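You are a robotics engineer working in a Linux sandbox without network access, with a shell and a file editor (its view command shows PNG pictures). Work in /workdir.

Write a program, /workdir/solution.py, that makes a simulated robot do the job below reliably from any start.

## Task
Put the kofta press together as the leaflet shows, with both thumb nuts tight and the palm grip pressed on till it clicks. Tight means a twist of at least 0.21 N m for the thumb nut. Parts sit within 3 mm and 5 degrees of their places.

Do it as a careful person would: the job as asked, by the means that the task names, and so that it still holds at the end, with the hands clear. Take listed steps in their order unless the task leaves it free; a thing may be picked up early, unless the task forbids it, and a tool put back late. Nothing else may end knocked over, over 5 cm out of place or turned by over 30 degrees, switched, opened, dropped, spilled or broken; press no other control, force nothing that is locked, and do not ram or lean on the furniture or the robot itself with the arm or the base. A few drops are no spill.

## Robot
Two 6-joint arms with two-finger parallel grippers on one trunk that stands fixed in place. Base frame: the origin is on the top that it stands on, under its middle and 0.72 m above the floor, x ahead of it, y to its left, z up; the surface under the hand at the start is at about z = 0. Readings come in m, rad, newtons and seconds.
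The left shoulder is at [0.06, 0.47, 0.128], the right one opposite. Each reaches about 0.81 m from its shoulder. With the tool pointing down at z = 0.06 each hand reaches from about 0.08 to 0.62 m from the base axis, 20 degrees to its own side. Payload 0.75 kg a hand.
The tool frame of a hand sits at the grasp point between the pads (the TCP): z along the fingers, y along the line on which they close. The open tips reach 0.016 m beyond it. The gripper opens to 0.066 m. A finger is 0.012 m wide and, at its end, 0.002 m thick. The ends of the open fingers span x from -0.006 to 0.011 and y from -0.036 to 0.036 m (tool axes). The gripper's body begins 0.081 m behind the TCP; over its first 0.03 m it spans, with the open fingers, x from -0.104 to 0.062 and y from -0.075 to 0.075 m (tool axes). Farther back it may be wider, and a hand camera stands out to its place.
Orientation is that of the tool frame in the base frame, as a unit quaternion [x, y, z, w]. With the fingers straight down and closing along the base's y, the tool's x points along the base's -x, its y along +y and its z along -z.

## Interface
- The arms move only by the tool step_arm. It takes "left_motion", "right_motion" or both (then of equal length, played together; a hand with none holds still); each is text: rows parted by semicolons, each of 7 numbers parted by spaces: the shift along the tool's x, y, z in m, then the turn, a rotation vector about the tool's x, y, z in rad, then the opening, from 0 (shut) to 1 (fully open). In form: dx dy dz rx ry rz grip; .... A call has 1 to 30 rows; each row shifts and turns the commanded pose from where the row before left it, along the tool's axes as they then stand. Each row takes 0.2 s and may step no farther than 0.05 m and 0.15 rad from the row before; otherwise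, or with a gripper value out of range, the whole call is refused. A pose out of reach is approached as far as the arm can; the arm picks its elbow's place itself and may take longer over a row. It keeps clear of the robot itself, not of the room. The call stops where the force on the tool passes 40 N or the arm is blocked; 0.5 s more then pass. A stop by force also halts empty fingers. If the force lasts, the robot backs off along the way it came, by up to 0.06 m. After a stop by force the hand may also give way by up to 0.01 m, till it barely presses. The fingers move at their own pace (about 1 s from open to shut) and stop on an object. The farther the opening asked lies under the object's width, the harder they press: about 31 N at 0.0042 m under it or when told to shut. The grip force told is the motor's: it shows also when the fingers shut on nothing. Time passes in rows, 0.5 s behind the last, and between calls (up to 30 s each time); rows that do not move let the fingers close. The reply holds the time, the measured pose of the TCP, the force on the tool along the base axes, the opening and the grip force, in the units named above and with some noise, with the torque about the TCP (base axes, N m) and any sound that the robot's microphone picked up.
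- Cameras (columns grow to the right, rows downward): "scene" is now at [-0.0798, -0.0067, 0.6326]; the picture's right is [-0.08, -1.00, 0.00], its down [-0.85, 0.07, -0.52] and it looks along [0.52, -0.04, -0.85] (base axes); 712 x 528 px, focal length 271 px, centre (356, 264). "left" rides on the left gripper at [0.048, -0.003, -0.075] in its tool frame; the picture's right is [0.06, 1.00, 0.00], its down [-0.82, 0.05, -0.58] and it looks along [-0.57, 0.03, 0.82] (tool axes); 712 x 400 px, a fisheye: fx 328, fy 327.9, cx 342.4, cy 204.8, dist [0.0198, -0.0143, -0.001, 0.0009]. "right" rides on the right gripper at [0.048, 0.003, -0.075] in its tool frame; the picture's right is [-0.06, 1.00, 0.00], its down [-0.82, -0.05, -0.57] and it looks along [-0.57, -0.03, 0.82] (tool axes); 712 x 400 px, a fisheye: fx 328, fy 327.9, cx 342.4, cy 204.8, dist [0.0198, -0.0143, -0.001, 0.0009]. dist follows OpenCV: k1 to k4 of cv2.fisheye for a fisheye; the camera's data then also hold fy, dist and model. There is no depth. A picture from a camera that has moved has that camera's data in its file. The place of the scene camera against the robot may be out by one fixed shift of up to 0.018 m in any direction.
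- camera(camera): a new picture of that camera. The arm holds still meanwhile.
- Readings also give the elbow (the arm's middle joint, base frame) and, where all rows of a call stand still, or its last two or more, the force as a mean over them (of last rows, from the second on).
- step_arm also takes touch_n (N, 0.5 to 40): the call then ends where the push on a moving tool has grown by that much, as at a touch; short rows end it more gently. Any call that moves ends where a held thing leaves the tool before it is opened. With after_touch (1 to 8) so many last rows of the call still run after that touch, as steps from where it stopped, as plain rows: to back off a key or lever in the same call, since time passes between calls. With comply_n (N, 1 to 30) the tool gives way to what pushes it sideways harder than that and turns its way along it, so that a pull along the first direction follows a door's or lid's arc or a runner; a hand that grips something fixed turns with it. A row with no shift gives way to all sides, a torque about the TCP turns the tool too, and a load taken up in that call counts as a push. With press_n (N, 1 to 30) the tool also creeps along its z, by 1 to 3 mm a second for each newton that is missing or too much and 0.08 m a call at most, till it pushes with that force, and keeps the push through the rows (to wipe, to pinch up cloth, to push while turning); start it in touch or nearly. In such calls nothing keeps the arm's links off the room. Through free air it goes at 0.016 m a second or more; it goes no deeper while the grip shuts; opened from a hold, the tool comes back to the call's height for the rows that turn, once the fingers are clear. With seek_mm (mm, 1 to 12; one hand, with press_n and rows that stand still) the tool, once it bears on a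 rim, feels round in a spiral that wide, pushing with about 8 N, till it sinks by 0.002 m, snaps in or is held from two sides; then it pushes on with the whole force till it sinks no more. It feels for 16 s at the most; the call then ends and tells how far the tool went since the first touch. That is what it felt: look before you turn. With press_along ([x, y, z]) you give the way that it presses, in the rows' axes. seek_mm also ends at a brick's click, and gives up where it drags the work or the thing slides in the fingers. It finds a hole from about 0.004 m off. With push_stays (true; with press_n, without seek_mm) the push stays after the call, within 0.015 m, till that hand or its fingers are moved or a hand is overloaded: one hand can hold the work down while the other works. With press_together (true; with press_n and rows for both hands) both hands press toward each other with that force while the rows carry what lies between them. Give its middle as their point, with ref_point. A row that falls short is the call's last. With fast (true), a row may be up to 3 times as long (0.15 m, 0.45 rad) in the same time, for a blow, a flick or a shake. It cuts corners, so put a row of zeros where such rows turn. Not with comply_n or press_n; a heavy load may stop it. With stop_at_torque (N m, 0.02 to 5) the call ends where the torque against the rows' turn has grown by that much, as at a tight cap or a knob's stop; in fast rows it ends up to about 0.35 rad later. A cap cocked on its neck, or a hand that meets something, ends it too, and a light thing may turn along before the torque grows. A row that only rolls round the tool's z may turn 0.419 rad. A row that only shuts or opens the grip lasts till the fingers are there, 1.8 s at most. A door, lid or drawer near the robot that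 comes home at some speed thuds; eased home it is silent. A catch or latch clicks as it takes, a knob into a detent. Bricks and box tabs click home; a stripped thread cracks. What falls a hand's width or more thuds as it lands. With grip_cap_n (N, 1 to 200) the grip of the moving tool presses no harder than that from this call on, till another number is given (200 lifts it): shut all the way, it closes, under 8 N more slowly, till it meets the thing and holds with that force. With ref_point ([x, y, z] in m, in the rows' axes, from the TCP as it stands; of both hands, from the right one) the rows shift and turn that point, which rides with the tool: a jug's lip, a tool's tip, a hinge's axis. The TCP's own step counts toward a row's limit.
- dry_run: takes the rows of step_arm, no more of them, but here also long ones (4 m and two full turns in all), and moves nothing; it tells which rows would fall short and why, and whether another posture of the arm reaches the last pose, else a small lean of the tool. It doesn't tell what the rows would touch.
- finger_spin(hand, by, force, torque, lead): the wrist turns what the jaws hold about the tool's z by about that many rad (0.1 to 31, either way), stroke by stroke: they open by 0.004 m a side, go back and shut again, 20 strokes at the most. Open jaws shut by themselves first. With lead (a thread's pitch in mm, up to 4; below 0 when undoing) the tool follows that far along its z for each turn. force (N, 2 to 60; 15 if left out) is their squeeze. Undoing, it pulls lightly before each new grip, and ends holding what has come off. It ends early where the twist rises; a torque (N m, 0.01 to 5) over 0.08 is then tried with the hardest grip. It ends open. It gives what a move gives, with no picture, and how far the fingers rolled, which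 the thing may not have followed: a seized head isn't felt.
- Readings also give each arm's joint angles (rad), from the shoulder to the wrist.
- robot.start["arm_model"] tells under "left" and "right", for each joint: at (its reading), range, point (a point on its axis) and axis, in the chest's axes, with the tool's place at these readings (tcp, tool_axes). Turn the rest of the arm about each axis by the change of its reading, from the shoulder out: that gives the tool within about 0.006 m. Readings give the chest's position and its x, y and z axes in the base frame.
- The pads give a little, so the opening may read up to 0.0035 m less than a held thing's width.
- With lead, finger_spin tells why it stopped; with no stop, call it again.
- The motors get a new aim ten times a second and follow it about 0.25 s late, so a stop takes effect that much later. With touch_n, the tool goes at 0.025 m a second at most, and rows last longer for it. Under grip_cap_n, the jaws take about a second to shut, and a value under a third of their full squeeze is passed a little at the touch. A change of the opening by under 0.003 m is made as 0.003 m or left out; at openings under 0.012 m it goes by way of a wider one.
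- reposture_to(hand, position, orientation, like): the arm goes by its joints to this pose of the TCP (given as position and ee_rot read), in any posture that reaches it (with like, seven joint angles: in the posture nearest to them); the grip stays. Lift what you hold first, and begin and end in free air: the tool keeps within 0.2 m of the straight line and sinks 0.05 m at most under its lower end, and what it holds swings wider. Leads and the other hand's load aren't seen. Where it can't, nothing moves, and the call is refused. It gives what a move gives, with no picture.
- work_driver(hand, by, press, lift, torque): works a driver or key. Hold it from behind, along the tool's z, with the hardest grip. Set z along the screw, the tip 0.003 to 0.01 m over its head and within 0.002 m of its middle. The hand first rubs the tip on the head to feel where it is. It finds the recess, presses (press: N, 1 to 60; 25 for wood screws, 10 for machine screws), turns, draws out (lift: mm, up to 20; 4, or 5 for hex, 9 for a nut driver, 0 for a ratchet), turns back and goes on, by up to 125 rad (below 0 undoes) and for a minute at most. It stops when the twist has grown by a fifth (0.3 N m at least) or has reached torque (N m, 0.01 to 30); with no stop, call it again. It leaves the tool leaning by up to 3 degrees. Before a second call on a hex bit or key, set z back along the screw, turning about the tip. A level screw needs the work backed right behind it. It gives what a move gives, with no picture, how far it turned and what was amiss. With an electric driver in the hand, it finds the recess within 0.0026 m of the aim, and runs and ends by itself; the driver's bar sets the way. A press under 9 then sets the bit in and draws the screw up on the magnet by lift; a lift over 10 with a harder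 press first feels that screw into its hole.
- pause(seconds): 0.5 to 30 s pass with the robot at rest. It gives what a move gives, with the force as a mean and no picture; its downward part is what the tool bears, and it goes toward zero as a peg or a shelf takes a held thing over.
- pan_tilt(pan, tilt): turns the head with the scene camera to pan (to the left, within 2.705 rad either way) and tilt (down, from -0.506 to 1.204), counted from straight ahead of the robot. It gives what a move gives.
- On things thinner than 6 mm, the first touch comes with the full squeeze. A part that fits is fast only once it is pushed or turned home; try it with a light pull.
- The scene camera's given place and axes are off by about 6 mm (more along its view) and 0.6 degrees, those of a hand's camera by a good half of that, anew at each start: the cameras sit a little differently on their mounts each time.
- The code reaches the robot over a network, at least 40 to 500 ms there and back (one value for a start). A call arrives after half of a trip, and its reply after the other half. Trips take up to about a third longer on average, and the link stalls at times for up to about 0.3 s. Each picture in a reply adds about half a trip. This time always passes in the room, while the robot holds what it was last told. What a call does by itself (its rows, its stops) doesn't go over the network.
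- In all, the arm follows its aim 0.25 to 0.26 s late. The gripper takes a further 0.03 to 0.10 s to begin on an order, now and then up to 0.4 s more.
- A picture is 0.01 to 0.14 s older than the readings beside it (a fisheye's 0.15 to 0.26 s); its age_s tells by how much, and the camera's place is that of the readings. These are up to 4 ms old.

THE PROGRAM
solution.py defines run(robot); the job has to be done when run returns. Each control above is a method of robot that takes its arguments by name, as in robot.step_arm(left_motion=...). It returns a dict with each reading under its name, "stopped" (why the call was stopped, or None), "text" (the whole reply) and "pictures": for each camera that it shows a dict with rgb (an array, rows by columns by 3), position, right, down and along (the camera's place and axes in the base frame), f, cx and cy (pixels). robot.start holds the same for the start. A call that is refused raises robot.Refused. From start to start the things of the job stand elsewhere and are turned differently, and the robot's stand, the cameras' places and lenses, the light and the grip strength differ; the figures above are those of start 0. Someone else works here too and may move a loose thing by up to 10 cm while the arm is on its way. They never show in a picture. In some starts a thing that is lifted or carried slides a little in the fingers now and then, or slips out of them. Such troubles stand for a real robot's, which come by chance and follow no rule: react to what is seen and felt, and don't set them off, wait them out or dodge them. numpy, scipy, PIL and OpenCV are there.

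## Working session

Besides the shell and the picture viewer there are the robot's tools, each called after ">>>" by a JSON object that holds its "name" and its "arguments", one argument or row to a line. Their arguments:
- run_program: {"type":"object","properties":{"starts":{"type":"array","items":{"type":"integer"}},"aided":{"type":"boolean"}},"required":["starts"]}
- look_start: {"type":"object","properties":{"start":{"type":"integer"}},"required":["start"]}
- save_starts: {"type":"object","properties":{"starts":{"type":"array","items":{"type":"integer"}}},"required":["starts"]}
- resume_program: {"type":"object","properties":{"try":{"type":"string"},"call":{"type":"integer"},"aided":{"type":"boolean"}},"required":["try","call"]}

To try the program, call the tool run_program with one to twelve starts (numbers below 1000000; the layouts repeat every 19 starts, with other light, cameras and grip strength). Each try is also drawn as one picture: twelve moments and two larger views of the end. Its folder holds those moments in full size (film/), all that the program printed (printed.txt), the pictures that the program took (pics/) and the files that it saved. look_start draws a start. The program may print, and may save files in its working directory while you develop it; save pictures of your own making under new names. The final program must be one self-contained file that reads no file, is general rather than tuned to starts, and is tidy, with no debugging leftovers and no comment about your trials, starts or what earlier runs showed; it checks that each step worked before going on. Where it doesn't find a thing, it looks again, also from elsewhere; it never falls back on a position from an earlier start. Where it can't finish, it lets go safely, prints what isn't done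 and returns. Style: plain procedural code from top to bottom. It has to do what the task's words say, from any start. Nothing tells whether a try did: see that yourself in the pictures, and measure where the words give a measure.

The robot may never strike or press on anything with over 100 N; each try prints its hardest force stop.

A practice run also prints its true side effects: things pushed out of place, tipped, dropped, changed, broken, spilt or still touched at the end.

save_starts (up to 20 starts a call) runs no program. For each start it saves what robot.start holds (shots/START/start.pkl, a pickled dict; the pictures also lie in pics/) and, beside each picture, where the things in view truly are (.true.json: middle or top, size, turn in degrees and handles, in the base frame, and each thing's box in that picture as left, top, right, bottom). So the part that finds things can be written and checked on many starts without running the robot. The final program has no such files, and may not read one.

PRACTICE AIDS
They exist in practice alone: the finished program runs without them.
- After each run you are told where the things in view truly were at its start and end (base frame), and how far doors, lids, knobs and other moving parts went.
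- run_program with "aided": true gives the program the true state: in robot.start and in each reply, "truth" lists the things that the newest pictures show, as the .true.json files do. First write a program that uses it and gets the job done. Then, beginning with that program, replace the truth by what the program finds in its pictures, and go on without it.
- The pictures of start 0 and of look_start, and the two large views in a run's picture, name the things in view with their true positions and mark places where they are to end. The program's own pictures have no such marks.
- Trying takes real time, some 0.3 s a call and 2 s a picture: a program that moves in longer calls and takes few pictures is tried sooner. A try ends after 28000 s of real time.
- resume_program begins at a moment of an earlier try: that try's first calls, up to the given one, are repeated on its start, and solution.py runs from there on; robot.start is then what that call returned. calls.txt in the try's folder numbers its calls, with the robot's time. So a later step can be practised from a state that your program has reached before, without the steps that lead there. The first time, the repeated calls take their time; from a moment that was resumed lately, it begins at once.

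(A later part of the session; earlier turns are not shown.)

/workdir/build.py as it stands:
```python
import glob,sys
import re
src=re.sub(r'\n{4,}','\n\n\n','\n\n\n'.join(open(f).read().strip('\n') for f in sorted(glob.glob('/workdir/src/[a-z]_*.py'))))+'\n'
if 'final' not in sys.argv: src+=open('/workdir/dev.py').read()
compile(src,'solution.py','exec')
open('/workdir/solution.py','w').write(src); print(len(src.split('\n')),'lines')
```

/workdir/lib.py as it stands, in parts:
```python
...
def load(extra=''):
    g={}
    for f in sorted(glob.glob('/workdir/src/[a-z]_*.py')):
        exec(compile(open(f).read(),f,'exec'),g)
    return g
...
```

```bash
cd /workdir && cat src/c_estimate.py src/j_skills.py
```

```text
# ---------------------------------------------------------------- the arms

UPPER_ARM = np.array([0.05955, 0.0, 0.3])
FOREARM, HAND, FULL_OPENING = 0.3, 0.2, 0.0661
EASY_RANGE = np.array([[-2.9, 2.9], [-1.68, 1.09], [0.5, 2.7], [-2.9, 2.9], [0.25, 2.06], [-2.9, 2.9]])


def shoulder(hand):
    return np.array([0.06, 0.47 * SIDE[hand], 0.128])


def links(hand, q):
    """The poses of the elbow, the wrist and the tool at the joint angles q."""
    s = -SIDE[hand]
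    elbow = shift(*shoulder(hand)) @ turn("z", s * q[0]) @ turn("y", q[1]) @ shift(*UPPER_ARM)
    wrist = elbow @ turn("y", q[2] - np.pi / 2) @ shift(FOREARM) @ turn("x", s * q[3])
    return elbow, wrist, wrist @ turn("y", q[4]) @ turn("x", s * q[5]) @ shift(HAND) @ turn("y", np.pi / 2)


def joints(hand, T):
    """The joint angles that give the tool pose T, or that stretch the arm toward it."""
    wrist = T[:3, 3] - HAND * T[:3, 2] - shoulder(hand)
    upper = np.linalg.norm(UPPER_ARM)
    d = min(max(np.linalg.norm(wrist), 0.02), upper + FOREARM - 1e-9)
    yaw = np.arctan2(wrist[1], wrist[0])
    rise = np.arctan2(wrist[2], np.hypot(*wrist[:2]))
    rise += np.arccos((upper ** 2 + d ** 2 - FOREARM ** 2) / (2 * upper * d))
    pitch = np.pi - np.arccos((upper ** 2 + FOREARM ** 2 - d ** 2) / (2 * upper * FOREARM)) - rise
    q1 = np.arctan2(UPPER_ARM[2], UPPER_ARM[0]) - rise
    M = (turn("z", yaw) @ turn("y", pitch)).T @ T @ turn("y", -np.pi / 2)
    s = -SIDE[hand]
    return np.array([s * yaw, q1, pitch - q1 + np.pi / 2, s * np.arctan2(M[1, 0], -M[2, 0]),
                     np.arccos(np.clip(M[0, 0], -1, 1)), s * np.arctan2(M[0, 1], M[0, 2])])


def nominal_mount(hand):
    s = SIDE[hand]
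    along = unit(np.array([-0.5735, 0.0345 * s, 0.8185]))
    down = unit(np.cross(along, [0.06 * s, 0.998, 0]))
    T = shift(0.048, -0.003 * s, -0.0745)
    T[:3, :3] = np.stack([np.cross(down, along), down, along], 1)
    return T


# ---------------------------------------------------------------- the estimate

ARM_SPREAD = np.r_[[0.025, 0.015, 0.015, 0.05, 0.05, 0.07], [6 * MM] * 3, 0.006, 0.006, 0.01, 0.01]
MOUNT_SPREAD = np.r_[[3 * MM] * 3, [0.25 * DEG] * 3]
WOBBLE_SPREAD = np.r_[[0.8 * MM] * 3, [0.15 * DEG] * 3]


def new_unknown(name, spread):
    """Starts the named errors afresh at zero, with the given spread."""
    if name not in W.slot:
        W.slot[name] = np.arange(len(spread)) + len(W.x)
        W.x, W.P = np.pad(W.x, (0, len(spread))), np.pad(W.P, (0, len(spread)))
    i = W.slot[name]
    W.x[i], W.P[i], W.P[:, i] = 0, 0, 0
    W.P[i, i] = np.square(spread)


def index_of(unknowns):
    return np.unique(np.concatenate([W.slot[name] for name in unknowns]))


def loosen(name, spread):
    i = W.slot[name]
    W.P[i, i] += np.square(spread)


def true_tool(hand, q, x):
    """Where the tool truly is while the motors read q: offsets in the joints, sag, and a local wobble."""
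    e = x[W.slot[hand]]
    elbow, wrist, tool = links(hand, q)
    outward = elbow[:3, 1][[1, 0]] * [1, -1]
    levers = [(tool[:2, 3] - point[:2]) @ outward / 0.4 for point in (shoulder(hand), elbow[:3, 3])]
    droop = np.cross(tool[:3, 2], -UP)
    sag = np.r_[0, levers, droop @ wrist[:3, 0], droop @ wrist[:3, 1], 0] * np.r_[0, e[9:], 0]
    wobble = x[W.slot[hand + " wobble"]]
    return moved(links(hand, q + e[:6] + sag)[2], e[6:9] + wobble[:3], wobble[3:])


def tool_pose(hand):
    return true_tool(hand, joints(hand, W.arm[hand].read), W.x)


def as_read(hand, T):
    """The pose that the motors have to read for the tool to be truly at T."""
    guess = T
    for _ in range(4):
        q = joints(hand, guess)
        true = true_tool(hand, q, W.x)
        guess = moved(links(hand, q)[2], T[:3, 3] - true[:3, 3], rotation_between(true, T))
    return guess


def put(name, T, spread, holder=None, pivot=0.0):
    """Notes that a thing is at T: in the base frame, in a hand, or on another thing.

    Its spread counts at the height pivot on its axis.
    """
    W.things[name] = SimpleNamespace(kind=name.split()[0], anchor=T, holder=holder)
    new_unknown(name, np.zeros(6))
    lever = np.eye(6)
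    lever[:3, 3:] = np.cross(np.eye(3), -pivot * T[:3, 2]).T
    W.P[np.ix_(W.slot[name], W.slot[name])] = lever @ np.diag(np.square(spread)) @ lever.T


def spread_of(across, height, tip, spin):
    """A spread of poses, from millimetres and degrees."""
    return np.array([across * MM, across * MM, height * MM, tip * DEG, tip * DEG, spin * DEG])


def local_pose(name, x):
    error = x[W.slot[name]]
    return moved(W.things[name].anchor, error[:3], error[3:6])


def pose_of(name, x=None):
    x = W.x if x is None else x
    holder = W.things[name].holder
    if holder in SIDE:
        return true_tool(holder, joints(holder, W.arm[holder].read), x) @ local_pose(name, x)
    return pose_of(holder, x) @ local_pose(name, x) if holder else local_pose(name, x)


def unknowns_of(name):
    """The names of all errors that bear on the pose of a thing, a hand or a camera."""
    if name in SIDE:
        return [name, name + " wobble", name + " mount"]
    holder = W.things[name].holder if name in W.things else None
    return [name] + (unknowns_of(holder) if holder else [])




# ---------------------------------------------------------------- picking and setting down

HOLD_SPREAD = np.array([1 * MM, 0.4 * MM, 1 * MM, 0.7 * DEG, 0.8 * DEG, 1.5 * DEG])
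SLID_SPREAD = np.array([3 * MM, 0.5 * MM, 4 * MM, 2 * DEG, 6 * DEG, 3 * DEG])
LEAD_STEP = np.array([3 * MM, 3 * MM, 6 * MM, 1 * DEG, 1 * DEG, 1 * DEG])
TIGHT_FITS = {"piston": 45 * MM, "guide": 30 * MM, "yoke": 20 * MM}  # how far the aim may lead to push a part home
NUDGES = np.array([(0, 0, 0), (0, 0, 0), (1, 0, 0), (-1, 0, 0), (0, 1, 0), (0, -1, 0)]) * 1.3 * MM


def check_hold(hand):
    arm = W.arm[hand]
    if abs(arm.opening - width_of(W.things[arm.held].kind)) > 6 * MM:
        raise Trouble(f"the {arm.held} has left the fingers")


def fit_held(view):
    """Measures afresh how a part sits in the fingers, in which it may have slid. Returns its share of edges found."""
    arm = W.arm[view.camera]
    check_hold(view.camera)
    guesses = [(0.0, 0, HOLD_SPREAD), (0.08, 0, SLID_SPREAD), (0.2, 0, 2.5 * SLID_SPREAD)]
    if W.things[arm.held].kind in BARS:
        guesses += [(0.15, spin, SLID_SPREAD) for spin in (-10, 10, -20, 20)]
    share = best_fit(view, arm.held, [(handicap, (arm.seat @ turn("z", spin * DEG), spread, view.camera, arm.pads))
                                      for handicap, spin, spread in guesses])
    found = local_pose(arm.held, W.x)
    if np.abs(np.r_[(found - arm.seat)[:3, 3], rotation_between(arm.seat, found)] / HOLD_SPREAD).max() > 2.5:
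        arm.seat = found
    return share


def look(hand, name=None):
    """Takes a picture with a hand. Fits the base, what the hand holds and the named thing, which has to be there."""
    view, before = picture(hand), pose_of("base")
    if W.arm[hand].held and not fit_held(view) and name:
        raise Trouble(f"the {W.arm[hand].held} can't be made out in the fingers")
    share = fit_base(view)
    if name not in (None, "base"):
        share = best_fit(view, name, [(0.0, 0 * SHIFTED), (0.1, SHIFTED), (0.15, TIPPED)])
    if name and not share:
        raise Trouble(f"the {name} is not where it was")
    if np.abs(pose_of("base") - before)[:3].dot([ROD_X, 0, 0, 1]).max() > 15 * MM:
        raise Trouble("the base has moved")
    return view


def close_in(hand, name, hold, width, opening, squeeze=200):
    """Takes the tool to hold in a thing's frame, looking on the way, and shuts the fingers on the given width."""
    arm = W.arm[hand]
    park(other_hand(hand))
    arm.grip = FULL_OPENING

    def grasp(back=0.0):
        return pose_of(name) @ hold @ shift(z=-back)

    travel(hand, grasp(HOVER))
    loosen(name, spread_of(1.5, 0, 0, 1))
    look(hand, name)
    arm.grip = opening
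    for back in (25 * MM, 18 * MM):
        steer(hand, grasp(back))
    check_upright(look(hand, name), name)
    for back in (14, 12, 11, 10, 9.5):
        miss = steer(hand, grasp(back * MM))
        if abs(miss[:3] @ grasp()[:3, 1]) < 0.2 * (opening - width):
            break
    for back in (4 * MM, 0):
        steer(hand, grasp(back))
    set_grip(hand, 0, squeeze)
    if abs(arm.opening - width + 1.5 * MM) > 4 * MM:
        raise Trouble(f"the {name} is not between the fingers")


def rise(hand, way):
    """Lifts the tool straight up, as far as the arm reaches."""
    start = tool_pose(hand)
    for up in np.linspace(0, way, int(way / 0.05) + 2)[1:]:
        if reachable(hand, moved(start, UP * up), 0.12) is not None:
            steer(hand, moved(start, UP * up), pace=0.015, learn=0)


def lift_clear(hand):
    """Lifts what a hand holds off the table, or out of the press."""
    T = pose_of(W.arm[hand].held)
    spot = apply(inverse(pose_of("base")), T[:3, 3])
    in_press = abs(spot[0]) < ROD_X + 0.015 and abs(spot[1]) < 0.015
    rise(hand, max(0.01, PLACES[W.things[W.arm[hand].held].kind][1][0] * MM + 0.02 - T[2, 3]) if in_press else LIFT)


def take_hold(hand, name, hold):
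    arm, kind = W.arm[hand], W.things[name].kind
    W.grasp = hand, np.arcsin(hold[2, 0]) * (1 if is_upside_down(pose_of(name)) else -1)
    close_in(hand, name, hold, width_of(kind), wide_for(kind))
    arm.held, arm.pads, arm.came_from = name, (hold @ inverse(PAD))[2, 3], pose_of(name)
    arm.place, arm.tries = None, 0
    local = inverse(tool_pose(hand)) @ pose_of(name)
    arm.seat = moved(local, [0, -apply(local, UP * arm.pads)[1], 0])
    put(name, arm.seat, HOLD_SPREAD, hand, arm.pads)


def pick(hand, name, hold):
    take_hold(hand, name, hold)
    lift_clear(hand)
    look(hand)


def above(hand, place, height):
    """The tool pose that holds a part at a height over its place."""
    return moved(goal_of(place) @ inverse(local_pose(W.arm[hand].held, W.x)), UP * height)


def height_over(hand, place):
    return -miss_of(hand, above(hand, place, 0))[2]


def line_up(hand, place):
    """Brings a part to just above the first opening on its way."""
    entry = place.entries[0]
    for height in [*np.arange(height_over(hand, place), entry + 12 * MM, -0.04)[1:], entry + 12 * MM, entry + 8 * MM]:
        steer(hand, above(hand, place, height))
    look(hand, place.holder)
    for height in (6, 5, 4, 3.5, 3, 2.5, 2):
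        if np.hypot(*steer(hand, above(hand, place, entry + height * MM))[:2]) < 0.7 * MM:
            break
    if place.holder:
        look(hand, place.holder)


def push_down(hand, end, give, force, rims=(), till_click=False):
    """Moves the tool straight down to the pose end. Returns how far above it the tool comes to a halt.

    The arm yields and twists under a push, so its aim leads ever more. Once the tool stands, it leads by up to give,
    but only a little at the end and at the heights rims, where a part may stand on the edge of an opening.
    """
    lead, height = np.zeros(6), np.inf
    while True:
        before, height = height, -miss_of(hand, end)[2]
        nearest = min([abs(height - rim) for rim in rims] + [1.0])
        if height < before - 0.4 * MM:
            most = give + 12 * MM
        else:
            most = 2 * MM if height < HOME else 8 * MM if nearest < RIM else give
        if height < 0.5 * MM or lead[2] < -most or W.arm[hand].force[2] > force or (till_click and W.clicked):
            return height
        step = 4 * MM if min(nearest, height) < 12 * MM or lead[2] < -3 * MM else 12 * MM
        goal = moved(end, UP * max(height - step, -1.5 * MM))
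        steer(hand, moved(goal, lead[:3], lead[3:]), learn=0)
        lead += 0.5 * miss_of(hand, goal).clip(-LEAD_STEP, LEAD_STEP)
        lead[:2] = lead[:2].clip(-4 * MM - 0.3 * abs(lead[2]), 4 * MM + 0.3 * abs(lead[2]))


def lower(hand, place, drop):
    """Lowers a part to drop above its place. Where it stands on a rim or cocks, it is drawn back and lined up again."""
    name, rims = W.arm[hand].held, np.array(place.entries) - drop
    give, force = (TIGHT_FITS.get(W.things[name].kind, 16 * MM), 35) if place.holder else (4 * MM, 16)
    for attempt, nudge in enumerate(NUDGES):
        felt = push_down(hand, moved(above(hand, place, drop), nudge), give, force, rims)
        relax(hand)
        look(hand)
        seen, is_cocked = height_over(hand, place) - drop, lean(pose_of(name)) > 5 * DEG
        if not place.holder or ((felt + seen) / 2 < HOME + attempt * 0.4 * MM and not is_cocked):
            return
        if is_cocked or np.abs(rims - seen).min() < RIM + 1 * MM:
            for up in (6, 5, 4):
                steer(hand, above(hand, place, drop + seen + up * MM))
                look(hand, place.holder)
    raise Trouble(f"the {name} doesn't go in")


def let_go(hand, place):
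    """Opens the fingers, draws the hand off and looks where the part has come to rest."""
    arm = W.arm[hand]
    name, kind = arm.held, W.things[arm.held].kind
    height, clear = height_over(hand, place), rise_over(place, above(hand, place, 0))
    set_grip(hand, wide_for(kind))
    put(name, place.pose, spread_of(1.5, 1, 1, 1), place.holder, arm.pads)
    arm.held = None
    rise(hand, 0.03)
    view = picture(hand)
    fit_base(view)
    if not place.holder:
        fit_thing(view, name)
    elif not (find_on_base(view, name, height, 0.55) or find_on_base(view, name, need=0.62)):
        put(name, moved(place.pose, UP * max(height, 8 * MM)), spread_of(1.5, 3, 2, 1), place.holder, arm.pads)
    rise(hand, max(0.005, clear - height - 0.03))


def set_down(hand, places):
    """Takes what a hand holds to the best of the places and leaves it there."""
    name = W.arm[hand].held
    hold = inverse(local_pose(name, W.x))
    way = next(filter(None, (plan_place(hand, name, hold, places, slack)[1] for slack in (0.0, 0.06, 0.12))), None)
    if way is None:
        raise Trouble(f"there is no way to set the {name} down")
    place, drop = way
    W.arm[hand].place = place
    if not is_guided(pose_of(name), place):
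        loosen("base", SHIFTED / 6)
        travel(hand, above(hand, place, rise_over(place, above(hand, place, 0))))
        stays_over_rods = goal_of(place)[2, 3] + place.entries[0] > ROD_TOP - 5 * MM
        look(hand, None if stays_over_rods else place.holder)
        line_up(hand, place)
    lower(hand, place, drop)
    let_go(hand, place)


def shove(name):
    """Pushes a part that no hand can take into the open."""
    hand, hold, way = plan_shove(name)
    park(other_hand(hand))
    W.arm[hand].grip = 0.0
    travel(hand, moved(pose_of(name) @ hold, UP * HOVER))
    fit_thing(picture(hand), name)
    for up in (25, 20, 18, 10, 4, 0):
        steer(hand, moved(pose_of(name) @ hold, UP * up * MM))
    for share in (0.3, 0.6, 1.0):
        steer(hand, moved(pose_of(name) @ hold, share * way), pace=0.005, learn=0)
    rise(hand, LIFT)
    put(name, moved(pose_of(name), 0.7 * way), spread_of(8, 0.3, 0.1, 5))


def move_on(name, plan):
    """Takes a part along a plan (hand, hold, places), or pushes it free if there is none."""
    if plan is None:
        return shove(name)
    hand, hold, places = plan
    pick(hand, name, hold)
    set_down(hand, places)


def put_aside(hand):
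    """Stands what a hand holds on a free spot of the table, or lays it back, unless it has got to its place."""
    arm = W.arm[hand]
    look(hand)
    if arm.place and is_guided(pose_of(arm.held), arm.place):
        return let_go(hand, arm.place)
    lift_clear(hand)
    look(hand)
    places = sum(table_spots(arm.held, (hand, hand), rest_tilts(arm.held)[0]), [])
    set_down(hand, places + [on_table(arm.came_from, 5.0)] * int(arm.came_from[2, 3] < 0.06))


def give_up(hand):
    """Lowers what a hand holds straight down till it touches, and leaves it there."""
    arm, start = W.arm[hand], tool_pose(hand)
    push_down(hand, moved(start, -UP * (start[2, 3] - 20 * MM)), 8 * MM, 20)
    relax(hand)
    set_grip(hand, FULL_OPENING)
    del W.things[arm.held]
    arm.held = None


def recover():
    """Gets both hands empty and clear after a step has gone wrong, and looks what has changed."""
    slipped = []
    for hand, arm in W.arm.items():
        relax(hand)
        if arm.held:
            set_grip(hand, 0)
            if abs(arm.opening - width_of(W.things[arm.held].kind)) > 6 * MM:
                slipped.append(arm.held)
                del W.things[arm.held]
                arm.held = None
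            elif arm.tries < 3:
                arm.tries += 1
                put_aside(hand)
            else:
                give_up(hand)
        if arm.grip == 0:
            set_grip(hand, min(FULL_OPENING, arm.opening + 12 * MM))
        if tool_pose(hand)[2, 3] < 0.26:
            rise(hand, 0.04)
    for name in slipped:
        find_on_base(locate_base(), name)
    if "base" in W.things:
        review_table()
```

```bash
cd /workdir && sed -n '160,190p' runs/027_start120/calls.txt | tr '\n' ';'; echo; cat replay.py; cat > solution.py <<'E'
def run(robot):
    s=robot.start
    print(s.get('text','')[:1500])
    r=robot.pause(seconds=0.5)
    print(r['text'][:1200])
E
```

```text
160 434.1 s step_arm;161 440.9 s step_arm;162 443.1 s step_arm;163 443.5 s camera;164 447.1 s step_arm;165 448.3 s step_arm;166 448.6 s camera;167 450.4 s step_arm;168 451.8 s step_arm;169 453.4 s step_arm;170 455.3 s step_arm;171 456.3 s step_arm;172 457.8 s step_arm;173 459.3 s step_arm;174 460.4 s step_arm;175 468.6 s step_arm;176 469.5 s step_arm;177 470.5 s step_arm;178 471.7 s step_arm;179 472.7 s step_arm;180 473.8 s step_arm;181 475.0 s step_arm;182 476.0 s step_arm;183 477.0 s step_arm;184 478.1 s step_arm;185 479.0 s step_arm;186 480.0 s step_arm;187 481.5 s step_arm;188 482.6 s step_arm;189 483.6 s step_arm;190 484.9 s step_arm;
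"""replay.py RUN npics : runs the dev build on the pictures of an unaided run (moves are faked)"""
import sys,glob,json,os,re,pickle,numpy as np,cv2
from scipy.spatial.transform import Rotation as R
run,N=sys.argv[1],int(sys.argv[2]); start=int(run.split('start')[1])
src=''.join(open(f).read()+'\n' for f in sorted(glob.glob('/workdir/src/[a-z]_*.py')))+open('/workdir/dev.py').read()
g={}; exec(compile(src,'dev','exec'),g); g['DROPS']=0; W=g['W']
files=[f for f in sorted(glob.glob(f'/workdir/runs/{run}/pics/*.png')) if '/000_' not in f]
T=json.load(open(f'/workdir/shots/{start%19}/pics/000_scene.true.json')); T=T if isinstance(T,list) else T['things']
class Done(Exception): pass
class Fake:
    class Refused(Exception): pass
    def __init__(s):
        s.n=0; s.pose={}
        for h in ('left','right'): s.pose[h]=s.tool(h,json.load(open(f'/workdir/runs/{run}/pics/000_{h}.json')))
        s.start=s.reply()
    def tool(s,h,j):
        E=np.eye(4); E[:3]=np.stack([j[k] for k in('right','down','along','position')],1); E[:3,:3]=R.from_matrix(E[:3,:3]).as_matrix(); return E@np.linalg.inv(g['nominal_mount'](h))
    def reply(s):
        r=dict(text='',stopped=None,truth=T)
        for h,P in s.pose.items(): r.update({h+'_position':P[:3,3].copy(),h+'_ee_rot':R.from_matrix(P[:3,:3]).as_quat(),h+'_grip_width':0.0661,h+'_force':[0,0,0],h+'_grasp_force':0,h+'_torque':[0,0,0]})
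        return r
    def pan_tilt(s,**k): return s.reply()
    def step_arm(s,**k):
        for h in s.pose:
            if h+'_motion' in k: s.pose[h]=W.arm[h].aim.copy()
        return s.reply()
    def camera(s,camera):
        if s.n>=N or camera not in files[s.n]: print('stop at',s.n,camera,files[s.n]); raise Done
        f=files[s.n]; s.n+=1; j=json.load(open(f[:-4]+'.json')); j['rgb']=cv2.imread(f)[:,:,::-1].copy()
        if camera!='scene': s.pose[camera]=s.tool(camera,j); g['note'](s.reply())
        return dict(s.reply(),pictures={camera:j})
os.makedirs(f'/workdir/runs/re{start}',exist_ok=True); os.chdir(f'/workdir/runs/re{start}'); g['run'](Fake())
```

>>> {"name": "resume_program", "arguments": {
  "try": "027_start120",
  "call": 175
}}

```text
start 120: the program ran to its end; ended at 470 s after 1 calls; force stops 0; side effects: none; picture: runs/028_start120/film.png
truly, at the start (base frame, m): press base middle [0.545, 0.024, 0.096], turned 173.0 degrees; drip cup middle [0.242, -0.098, 0.01], turned 129.0 degrees; leg sleeve middle [0.362, 0.029, 0.025], turned 8.0 degrees; leg sleeve middle [0.595, 0.297, 0.025], turned -141.0 degrees; ring cradle middle [0.425, 0.292, 0.02], turned -88.0 degrees; brass nozzle middle [0.424, 0.448, 0.022], turned 4.0 degrees; steel barrel middle [0.263, 0.156, 0.04], turned 73.0 degrees; piston middle [0.431, -0.1, 0.066], turned -13.0 degrees; barrel guide middle [0.367, -0.249, 0.009], turned 162.0 degrees; yoke bar middle [0.515, 0.295, 0.02], turned -88.0 degrees; thumb nut middle [0.508, -0.248, 0.007], turned -78.0 degrees; thumb nut middle [0.44, -0.165, 0.007], turned -50.0 degrees; palm grip middle [0.304, 0.036, 0.014], turned -13.0 degrees; wooden rest middle [0.465, 0.293, 0.008], turned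 -88.0 degrees; drying board middle [0.325, 0.34, 0.022], turned -90.0 degrees; leaflet middle [0.727, 0.355, 0.133], turned -91.0 degrees
truly, at the end (base frame, m): press base middle [0.337, 0.07, 0.096], turned -146.0 degrees; drip cup middle [0.247, -0.102, 0.01], turned 126.0 degrees; leg sleeve middle [0.183, 0.008, 0.025], turned -8.0 degrees; leg sleeve middle [0.595, 0.297, 0.025], turned -141.0 degrees; ring cradle middle [0.425, 0.292, 0.02], turned -88.0 degrees; brass nozzle middle [0.424, 0.448, 0.022], turned 4.0 degrees; steel barrel middle [0.263, 0.156, 0.04], turned 73.0 degrees; piston middle [0.431, -0.1, 0.066], turned -13.0 degrees; barrel guide middle [0.367, -0.249, 0.009], turned 162.0 degrees; yoke bar middle [0.515, 0.295, 0.02], turned -88.0 degrees; thumb nut middle [0.508, -0.248, 0.007], turned -78.0 degrees; thumb nut middle [0.44, -0.165, 0.007], turned -50.0 degrees; palm grip middle [0.126, 0.13, 0.014], turned -44.0 degrees; wooden rest middle [0.465, 0.293, 0.008], turned -88.0 degrees; drying board middle [0.325, 0.34, 0.022], turned -90.0 degrees; leaflet middle [0.727, 0.355, 0.133], turned -91.0 degrees
clock: 468.6
left_position: [0.4099, 0.1077, 0.2798]
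left_ee_rot: [-0.503, 0.864, -0.03, 0.006]
left_force: [3.3, -3.8, 3.8]
left_torque: [-0.08, -0.08, -0.01]
left_grip_width: 0.012
left_grasp_force: 0.0
left_joint angles: [0.801, 0.834, 0.0, 0.035, 0.005, 2.21, 1.859]
left_elbow: [0.2421, 0.2818, 0.2849]
right_position: [0.2446, -0.5865, 0.3377]
right_ee_rot: [0.244, 0.965, -0.021, 0.096]
right_force: [0.6, -0.7, -0.3]
right_torque: [-0.04, 0.0, -0.01]
right_grip_width: 0.066
right_grasp_force: 0.0
right_joint angles: [-0.585, -0.52, 0.0, 1.695, 0.024, 1.773, -0.084]
right_elbow: [-0.0209, -0.416, 0.418]
left joints allow a turn about the tool's z of: [0.0, 0.0]
chest position: [-0.0002, -0.0001, 0.1278]
chest axes: [[1.0, 0.0, 0.0], [0.0, 1.0, 0.0], [0.0, 0.0, 1.0]]
head pan, tilt: [0.0, 1.002]
stops so far: 1
stopped in row 30 (left hand): the arm was blocked; the commanded pose is now the measured one
clock: 469.8
left_position: [0.4099, 0.1077, 0.2799]
left_ee_rot: [-0.503, 0.864, -0.031, 0.006]
left_force: [2.6, -2.9, 3.5]
left_mean force: [3.12, -2.98, 3.4]
left_torque: [-0.07, -0.09, 0.03]
left_grip_width: 0.012
left_grasp_force: 0.0
left_joint angles: [0.801, 0.834, 0.0, 0.033, 0.005, 2.211, 1.859]
left_elbow: [0.2421, 0.2818, 0.2849]
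right_position: [0.2446, -0.5865, 0.3377]
right_ee_rot: [0.244, 0.965, -0.021, 0.096]
right_force: [0.1, 0.4, 0.5]
right_mean force: [0.29, 0.33, 0.24]
right_torque: [-0.05, -0.02, -0.03]
right_grip_width: 0.066
right_grasp_force: 0.0
right_joint angles: [-0.585, -0.52, 0.0, 1.695, 0.024, 1.773, -0.084]
right_elbow: [-0.0209, -0.416, 0.418]
chest position: [-0.0002, -0.0001, 0.1278]
chest axes: [[1.0, 0.0, 0.0], [0.0, 1.0, 0.0], [0.0, 0.0, 1.0]]
head pan, tilt: [0.0, 1.002]
stops so far: 1
```

```bash
cd /workdir && python build.py && python - <<'E'
import pickle,glob
s=pickle.load(open(glob.glob('shots/0/start.pkl')[0],'rb'))
m=s['arm_model']['left']
print(m if not isinstance(m,dict) else {k:(v if k!='joints' else [(j['at'],j['range']) for j in v]) for k,v in m.items()})
E
```

```text
2365 lines
{'at': [0.67789, 0.00262, 0.0, 1.49295, 0.00175, 1.66138, 0.67527], 'range': [[-3.05433, 3.05433], [-1.81514, 1.22173], [0.0, 0.0], [0.03491, 3.10669], [-3.05433, 3.05433], [-1.8326, 2.19911], [-3.05433, 3.05433]], 'point': [[0.06, 0.47, -0.048], [0.06, 0.47, 0.0], [0.06, 0.47, 0.0], [0.107, 0.4322, 0.2999], [0.2623, 0.3071, 0.3149], [0.34, 0.2445, 0.3224], [0.3386, 0.2454, 0.2177]], 'axis': [[0.0, 0.0, -1.0], [0.6272, 0.7789, 0.0], [0.0, 0.0, 0.0], [0.6272, 0.7789, 0.0], [-0.7767, 0.6254, -0.0752], [0.6273, 0.7788, -0.0017], [0.0129, -0.0082, 0.9999]], 'slides': [False, False, False, False, False, False, False], 'tcp': [0.3375, 0.2462, 0.1227], 'tool_axes': [[-0.9999, 0.0019, 0.0122], [0.002, 1.0, 0.0082], [-0.0121, 0.0082, -0.9999]]}
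```

>>> {"name": "run_program", "arguments": {
  "starts": [120],
  "aided": true
}}

```text
start 120: the program ran to its end; ended at 1995 s after 1023 calls; force stops 0; side effects: none; picture: runs/029_start120/film.png
truly, at the start (base frame, m): press base middle [0.545, 0.024, 0.096], turned 173.0 degrees; drip cup middle [0.242, -0.098, 0.01], turned 129.0 degrees; leg sleeve middle [0.362, 0.029, 0.025], turned 8.0 degrees; leg sleeve middle [0.595, 0.297, 0.025], turned -141.0 degrees; ring cradle middle [0.425, 0.292, 0.02], turned -88.0 degrees; brass nozzle middle [0.424, 0.448, 0.022], turned 4.0 degrees; steel barrel middle [0.263, 0.156, 0.04], turned 73.0 degrees; piston middle [0.431, -0.1, 0.066], turned -13.0 degrees; barrel guide middle [0.367, -0.249, 0.009], turned 162.0 degrees; yoke bar middle [0.515, 0.295, 0.02], turned -88.0 degrees; thumb nut middle [0.508, -0.248, 0.007], turned -78.0 degrees; thumb nut middle [0.44, -0.165, 0.007], turned -50.0 degrees; palm grip middle [0.304, 0.036, 0.014], turned -13.0 degrees; wooden rest middle [0.465, 0.293, 0.008], turned -88.0 degrees; drying board middle [0.325, 0.34, 0.022], turned -90.0 degrees; leaflet middle [0.727, 0.355, 0.133], turned -91.0 degrees
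truly, at the end (base frame, m): press base middle [0.362, 0.078, 0.096], turned -138.0 degrees; drip cup middle [0.362, 0.078, 0.026], turned -50.0 degrees; leg sleeve middle [0.316, 0.037, 0.041], turned 40.0 degrees; leg sleeve middle [0.409, 0.119, 0.041], turned -166.0 degrees; ring cradle middle [0.362, 0.078, 0.07], turned -138.0 degrees; brass nozzle middle [0.362, 0.078, 0.068], turned -7.0 degrees; steel barrel middle [0.363, 0.079, 0.118], turned 39.0 degrees; piston middle [0.363, 0.079, 0.144], turned 60.0 degrees; barrel guide middle [0.363, 0.079, 0.159], turned -20.0 degrees; yoke bar middle [0.362, 0.078, 0.172], turned 41.0 degrees; thumb nut middle [0.409, 0.119, 0.182], turned -121.0 degrees; thumb nut middle [0.316, 0.037, 0.184], turned -137.0 degrees; palm grip middle [0.362, 0.078, 0.212], turned -16.0 degrees; drying board middle [0.325, 0.34, 0.022], turned -90.0 degrees
Trouble: the nozzle is not where it was
The press is assembled.
cpu 229
```

```bash
cd /workdir && grep -n "bias" src/*.py | cut -c1-160; cat > solution.py <<'E'
def run(robot):
    s=robot.start
    print([ (k,s[k]) for k in ('left_position','left_joint angles','left_grip_width','left_force') if k in s], [k for k in s if 'joint' in k])
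E
cat src/h_plans.py | sed -n 1,140p
```

```text
src/d_vision.py:26:        arm.bias += 0.3 * (arm.read[:3, 3] - read[:3, 3]).clip(-2 * MM, 2 * MM)
src/e_motion.py:27:    W.arm = {hand: SimpleNamespace(read=None, bias=np.zeros(3), trim=np.zeros(6), grip=FULL_OPENING, held=None)
src/e_motion.py:38:        read = shift(*(reply[hand + "_position"] - arm.bias))
# ---------------------------------------------------------------- choosing grasps

GRASPS = {  # the width of each part where it is taken, and the heights on it where the pads may lie
    "cup": (50, (14, 17)), "sleeve": (20, (42, 34)), "cradle": (63, (4, 7)), "nozzle": (59, (37, 40)),
    "barrel": (51, (68,)), "piston": (10, (93, 60)), "guide": (56, (12, 14)), "yoke": (36, (7, 8.5)),
    "nut": (30, (9.5, 12)), "grip": (38, (17, 20))}
PLACES = {  # in the leaflet's order: how high each part comes to rest, and the heights where it meets an opening
    "cup": (16, (22,)), "sleeve": (16, (193,)), "cradle": (66, (193,)), "nozzle": (46, (74,)), "barrel": (78, (90,)),
    "piston": (78, (158,)), "guide": (151, (210, 198)), "yoke": (168, (210, 198, 193)), "nut": (184, (193,)),
    "grip": (199, (210,))}
PARTS = [name for kind in PLACES for name in NAMES if name.split()[0] == kind]
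BARS = {"cradle": 3, "yoke": 1}  # by how many steps of YAWS the fingers may be askew before they meet the arms
TALL = ("barrel", "piston")  # held so high that the hand's camera has to look down to see the base
HOME, RIM = 2.2 * MM, 3.3 * MM  # how near to its place, or to an opening, a part is taken to rest on it
YAWS = np.arange(24) * 15 * DEG
TILTS = np.array([0, 10, 20, 30, 40, 50, 56, 62, -10, -20, -40, -50]) * DEG
HOVER, LIFT, SHOVE = 35 * MM, 45 * MM, 45 * MM
PAD = shift(-3.5 * MM, 0, -10 * MM)  # from the middle of the pads to the TCP
TIP = shift(-4 * MM, 0, -16 * MM)  # from the ends of the shut fingers to the TCP


def width_of(kind):
    return GRASPS[kind][0] * MM


def wide_for(kind):
    return min(FULL_OPENING, width_of(kind) + 16 * MM)


def strain(q):
    """How awkward a posture is."""
    return 1.5 * max(0, 1 - q[2]) + max(0, q[2] - 2.3) + 0.15 * abs(q[3]) + 0.06 * abs(q[5]) + max(0, 0.6 - q[4])


def doubt_of(hand, tilt):
    """The cost of a grasp for being like those that have failed at this step."""
    return 0.6 * sum(np.exp(-abs(tilt - tried) / 0.3) for other, tried in W.failed if other == hand)


def cheapest(hand, options, opening, things, slack=0.0):
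    """Of options (cost, tool poses, result), the cost and result of the best that the arm can pass through freely."""
    ranked = []
    for cost, poses, result in options:
        qs = list(itertools.takewhile(lambda q: q is not None, (reachable(hand, T, slack) for T in poses)))
        if len(qs) == len(poses) and np.ptp(qs, axis=0).max() < 1.5:
            ranked.append((cost + max(map(strain, qs)), qs, result))
    balls, best = hand_balls(opening), (np.inf, None)
    misread = np.r_[W.x[W.slot[hand]][6:9], 0]  # the robot keeps clear of itself by its own readings
    least = np.where(np.r_[balls[:, 2] > 0, [False] * 7], 0.3 * MM, 4 * MM) - 0.02 * slack
    for cost, qs, result in sorted(ranked, key=lambda option: option[0]):
        if cost >= best[0]:
            break
        world = np.array([arm_balls(hand, q, balls) for q in qs])
        if (np.minimum(gaps(world, things), world[..., 2] - world[..., 3]) > least).all() and (
                fixed_gaps(world - misread) > 0.012).all():
            free = gaps(world + [0, 0, 15 * MM, 0], things).min()
            best = min(best, (cost + max(0, 1 - free / (15 * MM)), result), key=lambda option: option[0])
    return best


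def fits_hand(kind, hold):
    """Whether the open hand goes round a part with the tool at hold in the part's frame."""
    return gaps(carried(hand_balls(wide_for(kind)), hold), [(np.eye(4), kind)]).min() > 0.5 * MM


def lowering(T, rise, drop=0.0):
    """The poses on the straight way down to drop above T, from rise above it."""
    return [moved(T, UP * up) for up in np.linspace(rise, drop, int((rise - drop) / 0.02) + 2)]


def rise_over(place, seated):
    """How far above its seat the tool begins to lower a part."""
    rise = place.entries[0] + 20 * MM
    return max(rise, ROD_TOP + 36 * MM - seated[2, 3]) if place.holder else rise


def is_on_side(T):
    return 35 * DEG < lean(T) < 135 * DEG


def is_upside_down(T):
    return lean(T) >= 135 * DEG


def on_table(T, cost=0.0):
    return SimpleNamespace(holder=None, pose=T, cost=cost, entries=[0.0])


def goal_of(place):
    return pose_of(place.holder) @ place.pose if place.holder else place.pose


def places_on_base(name):
    """The place of a part in the press, in each way that it may be turned."""
    kind = name.split()[0]
    z, entries = PLACES[kind]
    taken = [thing.anchor[0, 3] for other, thing in W.things.items()
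             if other != name and thing.kind == kind and thing.holder]
    return [SimpleNamespace(holder="base", pose=shift(x, 0, z * MM) @ turn("z", spin), cost=0.0,
                            entries=[(entry - z) * MM for entry in entries])
            for x in ((-ROD_X, ROD_X) if kind in TWINS else (0.0,)) if x not in taken
            for spin in ((0, np.pi) if kind in BARS else YAWS)]


def is_seated(name, leeway=3 * MM):
    if name not in W.things or W.things[name].holder != "base":
        return False
    T = local_pose(name, W.x)
    return T[2, 3] < PLACES[W.things[name].kind][0] * MM + leeway and lean(T) < 4 * DEG


def is_guided(T, place):
    """Whether a part at T has entered the first opening on the way to a place, or is there."""
    way, askew = (T - goal_of(place))[:3, 3], lean(inverse(T) @ goal_of(place))
    return np.hypot(*way[:2]) < 6 * MM and way[2] < max(place.entries[0] - RIM, HOME) and askew < 0.2


def plan_place(hand, name, hold, places, slack=0.0):
    """The best way to set a part down with the tool at hold in its frame: (cost, (place, drop))."""
    kind, options = W.things[name].kind, []
    if is_on_side(places[0].pose):  # it is rolled so that the fingers close level
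        spin = np.arctan2(hold[0, 1], hold[1, 1])
        places = [on_table(place.pose @ turn("z", spin + more), place.cost) for place in places for more in (0, np.pi)]
    for place in places:
        seated = goal_of(place) @ hold
        downward = -(seated @ nominal_mount(hand))[2, 2] if place.holder else 1.0  # how well the camera faces the base
        if kind in TALL and downward < 0.52 - slack:
            continue
        drops = (0, 20, 35, 48) if kind == "sleeve" and place.holder else (0, 7, 14) if slack > 0.1 else (0,)
        for drop in np.array(drops) * MM:
            options.append((place.cost + 15 * drop + 8 * max(0, 0.25 - downward),
                            lowering(seated, rise_over(place, seated), drop), (place, drop)))
    return cheapest(hand, options, wide_for(kind), obstacles([name]), slack)


def plan_pick(hand, name, holds, slack=0.0):
    """The best of the holds to take a part with: (cost, hold)."""
    T, kind, options = pose_of(name), W.things[name].kind, []
    for hold in holds:
        tool = T @ hold
```

>>> {"name": "resume_program", "arguments": {
  "try": "027_start120",
  "call": 171
}}

```text
start 120: the program ran to its end; ended at 456 s after 0 calls; force stops 0; side effects: none; picture: runs/030_start120/film.png
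truly, at the start (base frame, m): press base middle [0.545, 0.024, 0.096], turned 173.0 degrees; drip cup middle [0.242, -0.098, 0.01], turned 129.0 degrees; leg sleeve middle [0.362, 0.029, 0.025], turned 8.0 degrees; leg sleeve middle [0.595, 0.297, 0.025], turned -141.0 degrees; ring cradle middle [0.425, 0.292, 0.02], turned -88.0 degrees; brass nozzle middle [0.424, 0.448, 0.022], turned 4.0 degrees; steel barrel middle [0.263, 0.156, 0.04], turned 73.0 degrees; piston middle [0.431, -0.1, 0.066], turned -13.0 degrees; barrel guide middle [0.367, -0.249, 0.009], turned 162.0 degrees; yoke bar middle [0.515, 0.295, 0.02], turned -88.0 degrees; thumb nut middle [0.508, -0.248, 0.007], turned -78.0 degrees; thumb nut middle [0.44, -0.165, 0.007], turned -50.0 degrees; palm grip middle [0.304, 0.036, 0.014], turned -13.0 degrees; wooden rest middle [0.465, 0.293, 0.008], turned -88.0 degrees; drying board middle [0.325, 0.34, 0.022], turned -90.0 degrees; leaflet middle [0.727, 0.355, 0.133], turned -91.0 degrees
truly, at the end (base frame, m): press base middle [0.337, 0.07, 0.096], turned -146.0 degrees; drip cup middle [0.247, -0.102, 0.01], turned 126.0 degrees; leg sleeve middle [0.183, 0.008, 0.025], turned -8.0 degrees; leg sleeve middle [0.595, 0.297, 0.025], turned -141.0 degrees; ring cradle middle [0.425, 0.292, 0.02], turned -88.0 degrees; brass nozzle middle [0.424, 0.448, 0.022], turned 4.0 degrees; steel barrel middle [0.263, 0.156, 0.04], turned 73.0 degrees; piston middle [0.431, -0.1, 0.066], turned -13.0 degrees; barrel guide middle [0.367, -0.249, 0.009], turned 162.0 degrees; yoke bar middle [0.515, 0.295, 0.02], turned -88.0 degrees; thumb nut middle [0.508, -0.248, 0.007], turned -78.0 degrees; thumb nut middle [0.44, -0.165, 0.007], turned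 -50.0 degrees; palm grip middle [0.126, 0.13, 0.014], turned -44.0 degrees
[('left_position', [0.2433, -0.096, 0.0244]), ('left_joint angles', [1.255, 1.236, 0.0, 0.155, 0.009, 1.765, 2.557]), ('left_grip_width', 0.0), ('left_force', [-0.9, 2.3, -3.1])] ['left_joint angles', 'right_joint angles', "left joints allow a turn about the tool's z of"]
```

```bash
cd /workdir && sed -n 140,252p src/h_plans.py; grep -n "reachable(\|EASY_RANGE" src/*.py | cut -c1-170; cat runs/02[3469]_*/log.txt | grep PICK | sed 's/.*q=\[//; s/\].*//' | awk '{print $3}' | sort -n | uniq -c | head -8; cat lib.py | head -40
```

```text
        tool = T @ hold
        poses = [tool @ shift(z=-HOVER), tool @ shift(z=-HOVER / 2), tool, moved(tool, UP * LIFT)]
        options.append((3 * max(0, abs(tool[2, 1]) - 0.05), poses, hold))
    return cheapest(hand, options, wide_for(kind), obstacles([name]), slack)


def plan_carry(name, places, hands=SIDE, slack=0.0):
    """The best way for one hand to take a part to one of the places: (cost, hand, hold), or None."""
    kind, T, best = W.things[name].kind, pose_of(name), None
    upper_end, heights, tilts = np.eye(4), GRASPS[kind][1], TILTS
    if is_upside_down(T):
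        upper_end, heights = turned_over(kind, upper_end), (11, 13)
    if is_on_side(T) and is_on_side(places[0].pose):
        tilts = np.outer(lean(T) + np.array([0, -0.35, 0.35]), (1, -1)).ravel()
    for hand, tilt, (rank, height) in itertools.product(hands, tilts, enumerate(heights)):
        if doubt_of(hand, tilt) > 1.5:
            continue
        start = 0.5 * abs(tilt) + 0.4 * rank + doubt_of(hand, tilt)
        holds = [upper_end @ shift(z=height * MM) @ pointing(yaw, tilt) @ PAD for yaw in YAWS]
        for alike in [holds[k % 12::12] for k in range(-BARS[kind], BARS[kind] + 1)] if kind in BARS else [holds]:
            if (best and start >= best[0]) or not fits_hand(kind, alike[0]):
                continue
            cost, hold = plan_pick(hand, name, alike, slack)
            if hold is not None and not (best and start + cost >= best[0]):
                cost += start + plan_place(hand, name, hold, places)[0]
                if cost < (best[0] if best else np.inf):
                    best = cost, hand, hold
    return best


def distance_from(hand, points):
    return np.linalg.norm((np.asarray(points) - shoulder(hand))[..., :2], axis=-1)


def table_spots(name, hands, tilt, keep_off=()):
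    """A few free spots on the table where one hand can rest a part and one take it again, each as a list of places."""
    kind, things, found = W.things[name].kind, obstacles([name]) + list(keep_off), []
    spots = np.array([(x, y, 0.02, width_of(kind) / 2)
                      for x in np.arange(0.1, 0.56, 0.02) for y in np.arange(-0.44, 0.45, 0.02)])
    free = np.minimum(gaps(spots, things), fixed_gaps(spots) - 0.03)
    cost = 20 * (0.07 - free).clip(0) + np.where(free < 0.02, np.inf, 0)
    cost += 2 * (np.linalg.norm(spots[:, :2] - pose_of(name)[:2, 3], axis=1) < 0.05)
    for hand, weight in zip(hands, (2, 4)):
        way = distance_from(hand, spots[:, :3])
        cost += weight * (np.abs(way - 0.4) - 0.08).clip(0) + np.where(way > 0.72, np.inf, 0)
    while len(found) < 5 and cost.min() < np.inf:
        spot = spots[cost.argmin(), :2]
        poses = [shift(*spot) @ resting(kind, tilt, yaw) for yaw in YAWS]
        balls = np.array([carried(part_balls(kind), T) for T in poses])
        clear = np.minimum(gaps(balls, things), fixed_gaps(balls)).min(1) > 12 * MM
        if clear.any():
            found.append([on_table(T, 0.5 * cost.min()) for T in itertools.compress(poses, clear)])
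        cost[np.linalg.norm(spots[:, :2] - spot, axis=1) < (0.06 if clear.any() else 0.01)] = np.inf
    return found


def rest_tilts(name):
    """The tilts at which a part may be put on the table next, the best first. It takes two goes to turn it over."""
    T = pose_of(name)
    return (90,) if is_upside_down(T) else (0, LOOKS[W.things[name].kind][1][1]) if is_on_side(T) else (0,)


def plan_relay(name, places, keep_off=()):
    """The best first leg for a part that can't go straight to the places: (hand, hold, spot on the table), or None."""
    thing, error, best = W.things[name], W.x[W.slot[name]], (np.inf, None)
    pairs = sorted(itertools.product(SIDE, SIDE), key=lambda hands: distance_from(hands[0], pose_of(name)[:3, 3])
                   + distance_from(hands[1], goal_of(places[0])[:3, 3]))
    for slack, tilt in itertools.product((0.0, 0.08), rest_tilts(name)):
        for first, second in pairs:
            for spot in table_spots(name, (first, second), tilt, keep_off):
                leg = plan_carry(name, spot, [first], slack) if best[0] > 2 else None
                if leg and leg[0] < best[0]:
                    there = plan_place(first, name, leg[2], spot)[1][0].pose
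                    anchor = moved(there, -error[:3], -error[3:])
                    W.things[name] = SimpleNamespace(kind=thing.kind, anchor=anchor, holder=None)
                    onward = plan_carry(name, places, [second], -0.03)
                    W.things[name] = thing
                    cost = leg[0] + (onward[0] if onward else 5 + 10 * distance_from(second, there[:3, 3]))
                    best = min(best, (cost, (first, leg[2], spot)), key=lambda option: option[0])
        if best[1]:
            break
    return best[1]


def plan_shove(name):
    """The best way to push a part out of a tight spot with shut fingers: (hand, hold, way)."""
    T, kind, things, fist = pose_of(name), W.things[name].kind, obstacles([name]), hand_balls(0.0)
    balls, pushes, options = carried(part_balls(kind), T), [], []
    middle, floor, top = balls[:, :3].mean(0), (balls[:, 2] - balls[:, 3]).min(), (balls[:, 2] + balls[:, 3]).max()
    for yaw in YAWS:
        way = SHOVE * turn("z", yaw)[:3, 0]
        swept = balls + np.linspace(0, 1, 7)[:, None, None] * np.r_[way, 0]
        free = np.minimum(gaps(swept, things), fixed_gaps(swept)).min(1)
        cost = 25 * max(0, 0.04 - free[-1]) + 200 * max(0, min(0, free[0]) - free.min())
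        pushes.append((cost + 8 * np.linalg.norm((middle + way)[:2] - (0.35, 0)), way))
    for cost, way in sorted(pushes, key=lambda push: push[0])[:8]:
        across = unit(np.cross(UP, way))
        for side, height in itertools.product((0, -0.3, 0.3), (4 * MM, min(top - floor - 3 * MM, 17 * MM))):
            start = np.r_[middle[:2], floor + height] + side * np.ptp(balls[:, :3] @ across) * across
            ray = start + np.outer(np.arange(-0.13, 0, MM), unit(way))
            behind = ray[np.argmax(gaps(np.c_[ray, np.full(len(ray), 3 * MM)], [(T, kind)]) < 0)]
            for yaw, tilt in itertools.product(YAWS[::2], np.array([0, 25, -25, 50]) * DEG):
                tools = (shift(*behind - back * MM * unit(way)) @ pointing(yaw, tilt) @ TIP for back in (1, 4, 9, 15))
                tool = next((tool for tool in tools if gaps(carried(fist, tool), [(T, kind)]).min() > 0), None)
                if tool is not None:
                    poses = [*lowering(tool, HOVER), moved(tool, way / 2), moved(tool, way)]
                    options.append((cost + abs(side) + 20 * height + 0.5 * abs(tilt), poses, (inverse(T) @ tool, way)))
    cost, push, hand = min(((*cheapest(hand, options, 0.0, things), hand) for hand in SIDE), key=lambda best: best[0])
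    if push is None:
        raise Trouble(f"no hand can take the {name}")
    return hand, *push


src/c_estimate.py:5:EASY_RANGE = np.array([[-2.9, 2.9], [-1.68, 1.09], [0.5, 2.7], [-2.9, 2.9], [0.25, 2.06], [-2.9, 2.9]])
src/f_paths.py:19:def reachable(hand, T, slack=0.0):
src/f_paths.py:22:    return q if (q > EASY_RANGE[:, 0] - slack).all() and (q < EASY_RANGE[:, 1] + slack).all() else None
src/f_paths.py:111:    limits = (EASY_RANGE + [-0.11, 0.11]).T
src/f_paths.py:131:        return [[]] + [[joints(hand, moved(T, inward * back + UP * up)).clip(*(EASY_RANGE + [-0.08, 0.08]).T)]
src/f_paths.py:173:        q, eye = reachable(hand, T), (T @ nominal_mount(hand))[:3, 3]
src/h_plans.py:44:        qs = list(itertools.takewhile(lambda q: q is not None, (reachable(hand, T, slack) for T in poses)))
src/j_skills.py:79:        if reachable(hand, moved(start, UP * up), 0.12) is not None:
src/k_drag.py:37:            qs = [reachable(hand, T) for T in (tools[0] @ shift(z=-HOVER), *tools, tools[-1] @ shift(z=-HOVER))]
      6 0.7
      7 0.8
     11 0.9
     16 1.
     27 1.1
     49 1.2
     29 1.3
     20 1.4
"""dev: loads src/*.py into one namespace"""
import glob,pickle,cv2,numpy as np
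def load(extra=''):
    g={}
    for f in sorted(glob.glob('/workdir/src/[a-z]_*.py')):
        exec(compile(open(f).read(),f,'exec'),g)
    return g
KIND={'press base':'base','drip cup':'cup','leg sleeve':'sleeve','ring cradle':'cradle','brass nozzle':'nozzle','steel barrel':'barrel','piston':'piston','barrel guide':'guide','yoke bar':'yoke','thumb nut':'nut','palm grip':'grip','wooden rest':'rest','drying board':'board','leaflet':'leaflet'}
def overlay(g,view,names,scale=1,im=None):
    W=g['W']
    if im is None:
        im=cv2.resize(view.image.clip(0,255).astype(np.uint8)[:,:,::-1].copy(),None,fx=scale,fy=scale,interpolation=cv2.INTER_CUBIC)
    for n in names:
        T=g['pose_of'](n); e=g['thing_edges'](view,W.things[n].kind,T,g['solids']([n]))
        if len(e[0])==0: continue
        M=np.linalg.inv(g['eye_pose'](view,W.x))@T
        px,nr,_=g['project_edges'](view,M,e)
        off,w=g['match_edges'](view,px,nr,e[4],1.2)
        for p,o,ww in zip(px,off,w):
            c=(255,255,0) if ww>0.5 and abs(o)<1.2 else (255,0,255)
            cv2.circle(im,tuple(int(round(v*16)) for v in (p+0.5)*scale-0.5),12,c,-1,cv2.LINE_AA,4)
    return im
_cache={}
def shots(run):
    if run not in _cache: _cache[run]=pickle.load(open(f'/workdir/runs/{run}/shots.pkl','rb'))
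    return _cache[run]
def restore(g,run,n):
    import copy
    s=shots(run)[n-1]; vars(g['W']).update(copy.deepcopy(s['state']))
    g['W'].mirages=s['state'].get('mirages',[]); g['W'].inverted=[]
    pic={**s['pic'],'rgb':cv2.imdecode(s['pic']['rgb'],cv2.IMREAD_UNCHANGED)}
    return g['make_view'](s['camera'],pic),s
```

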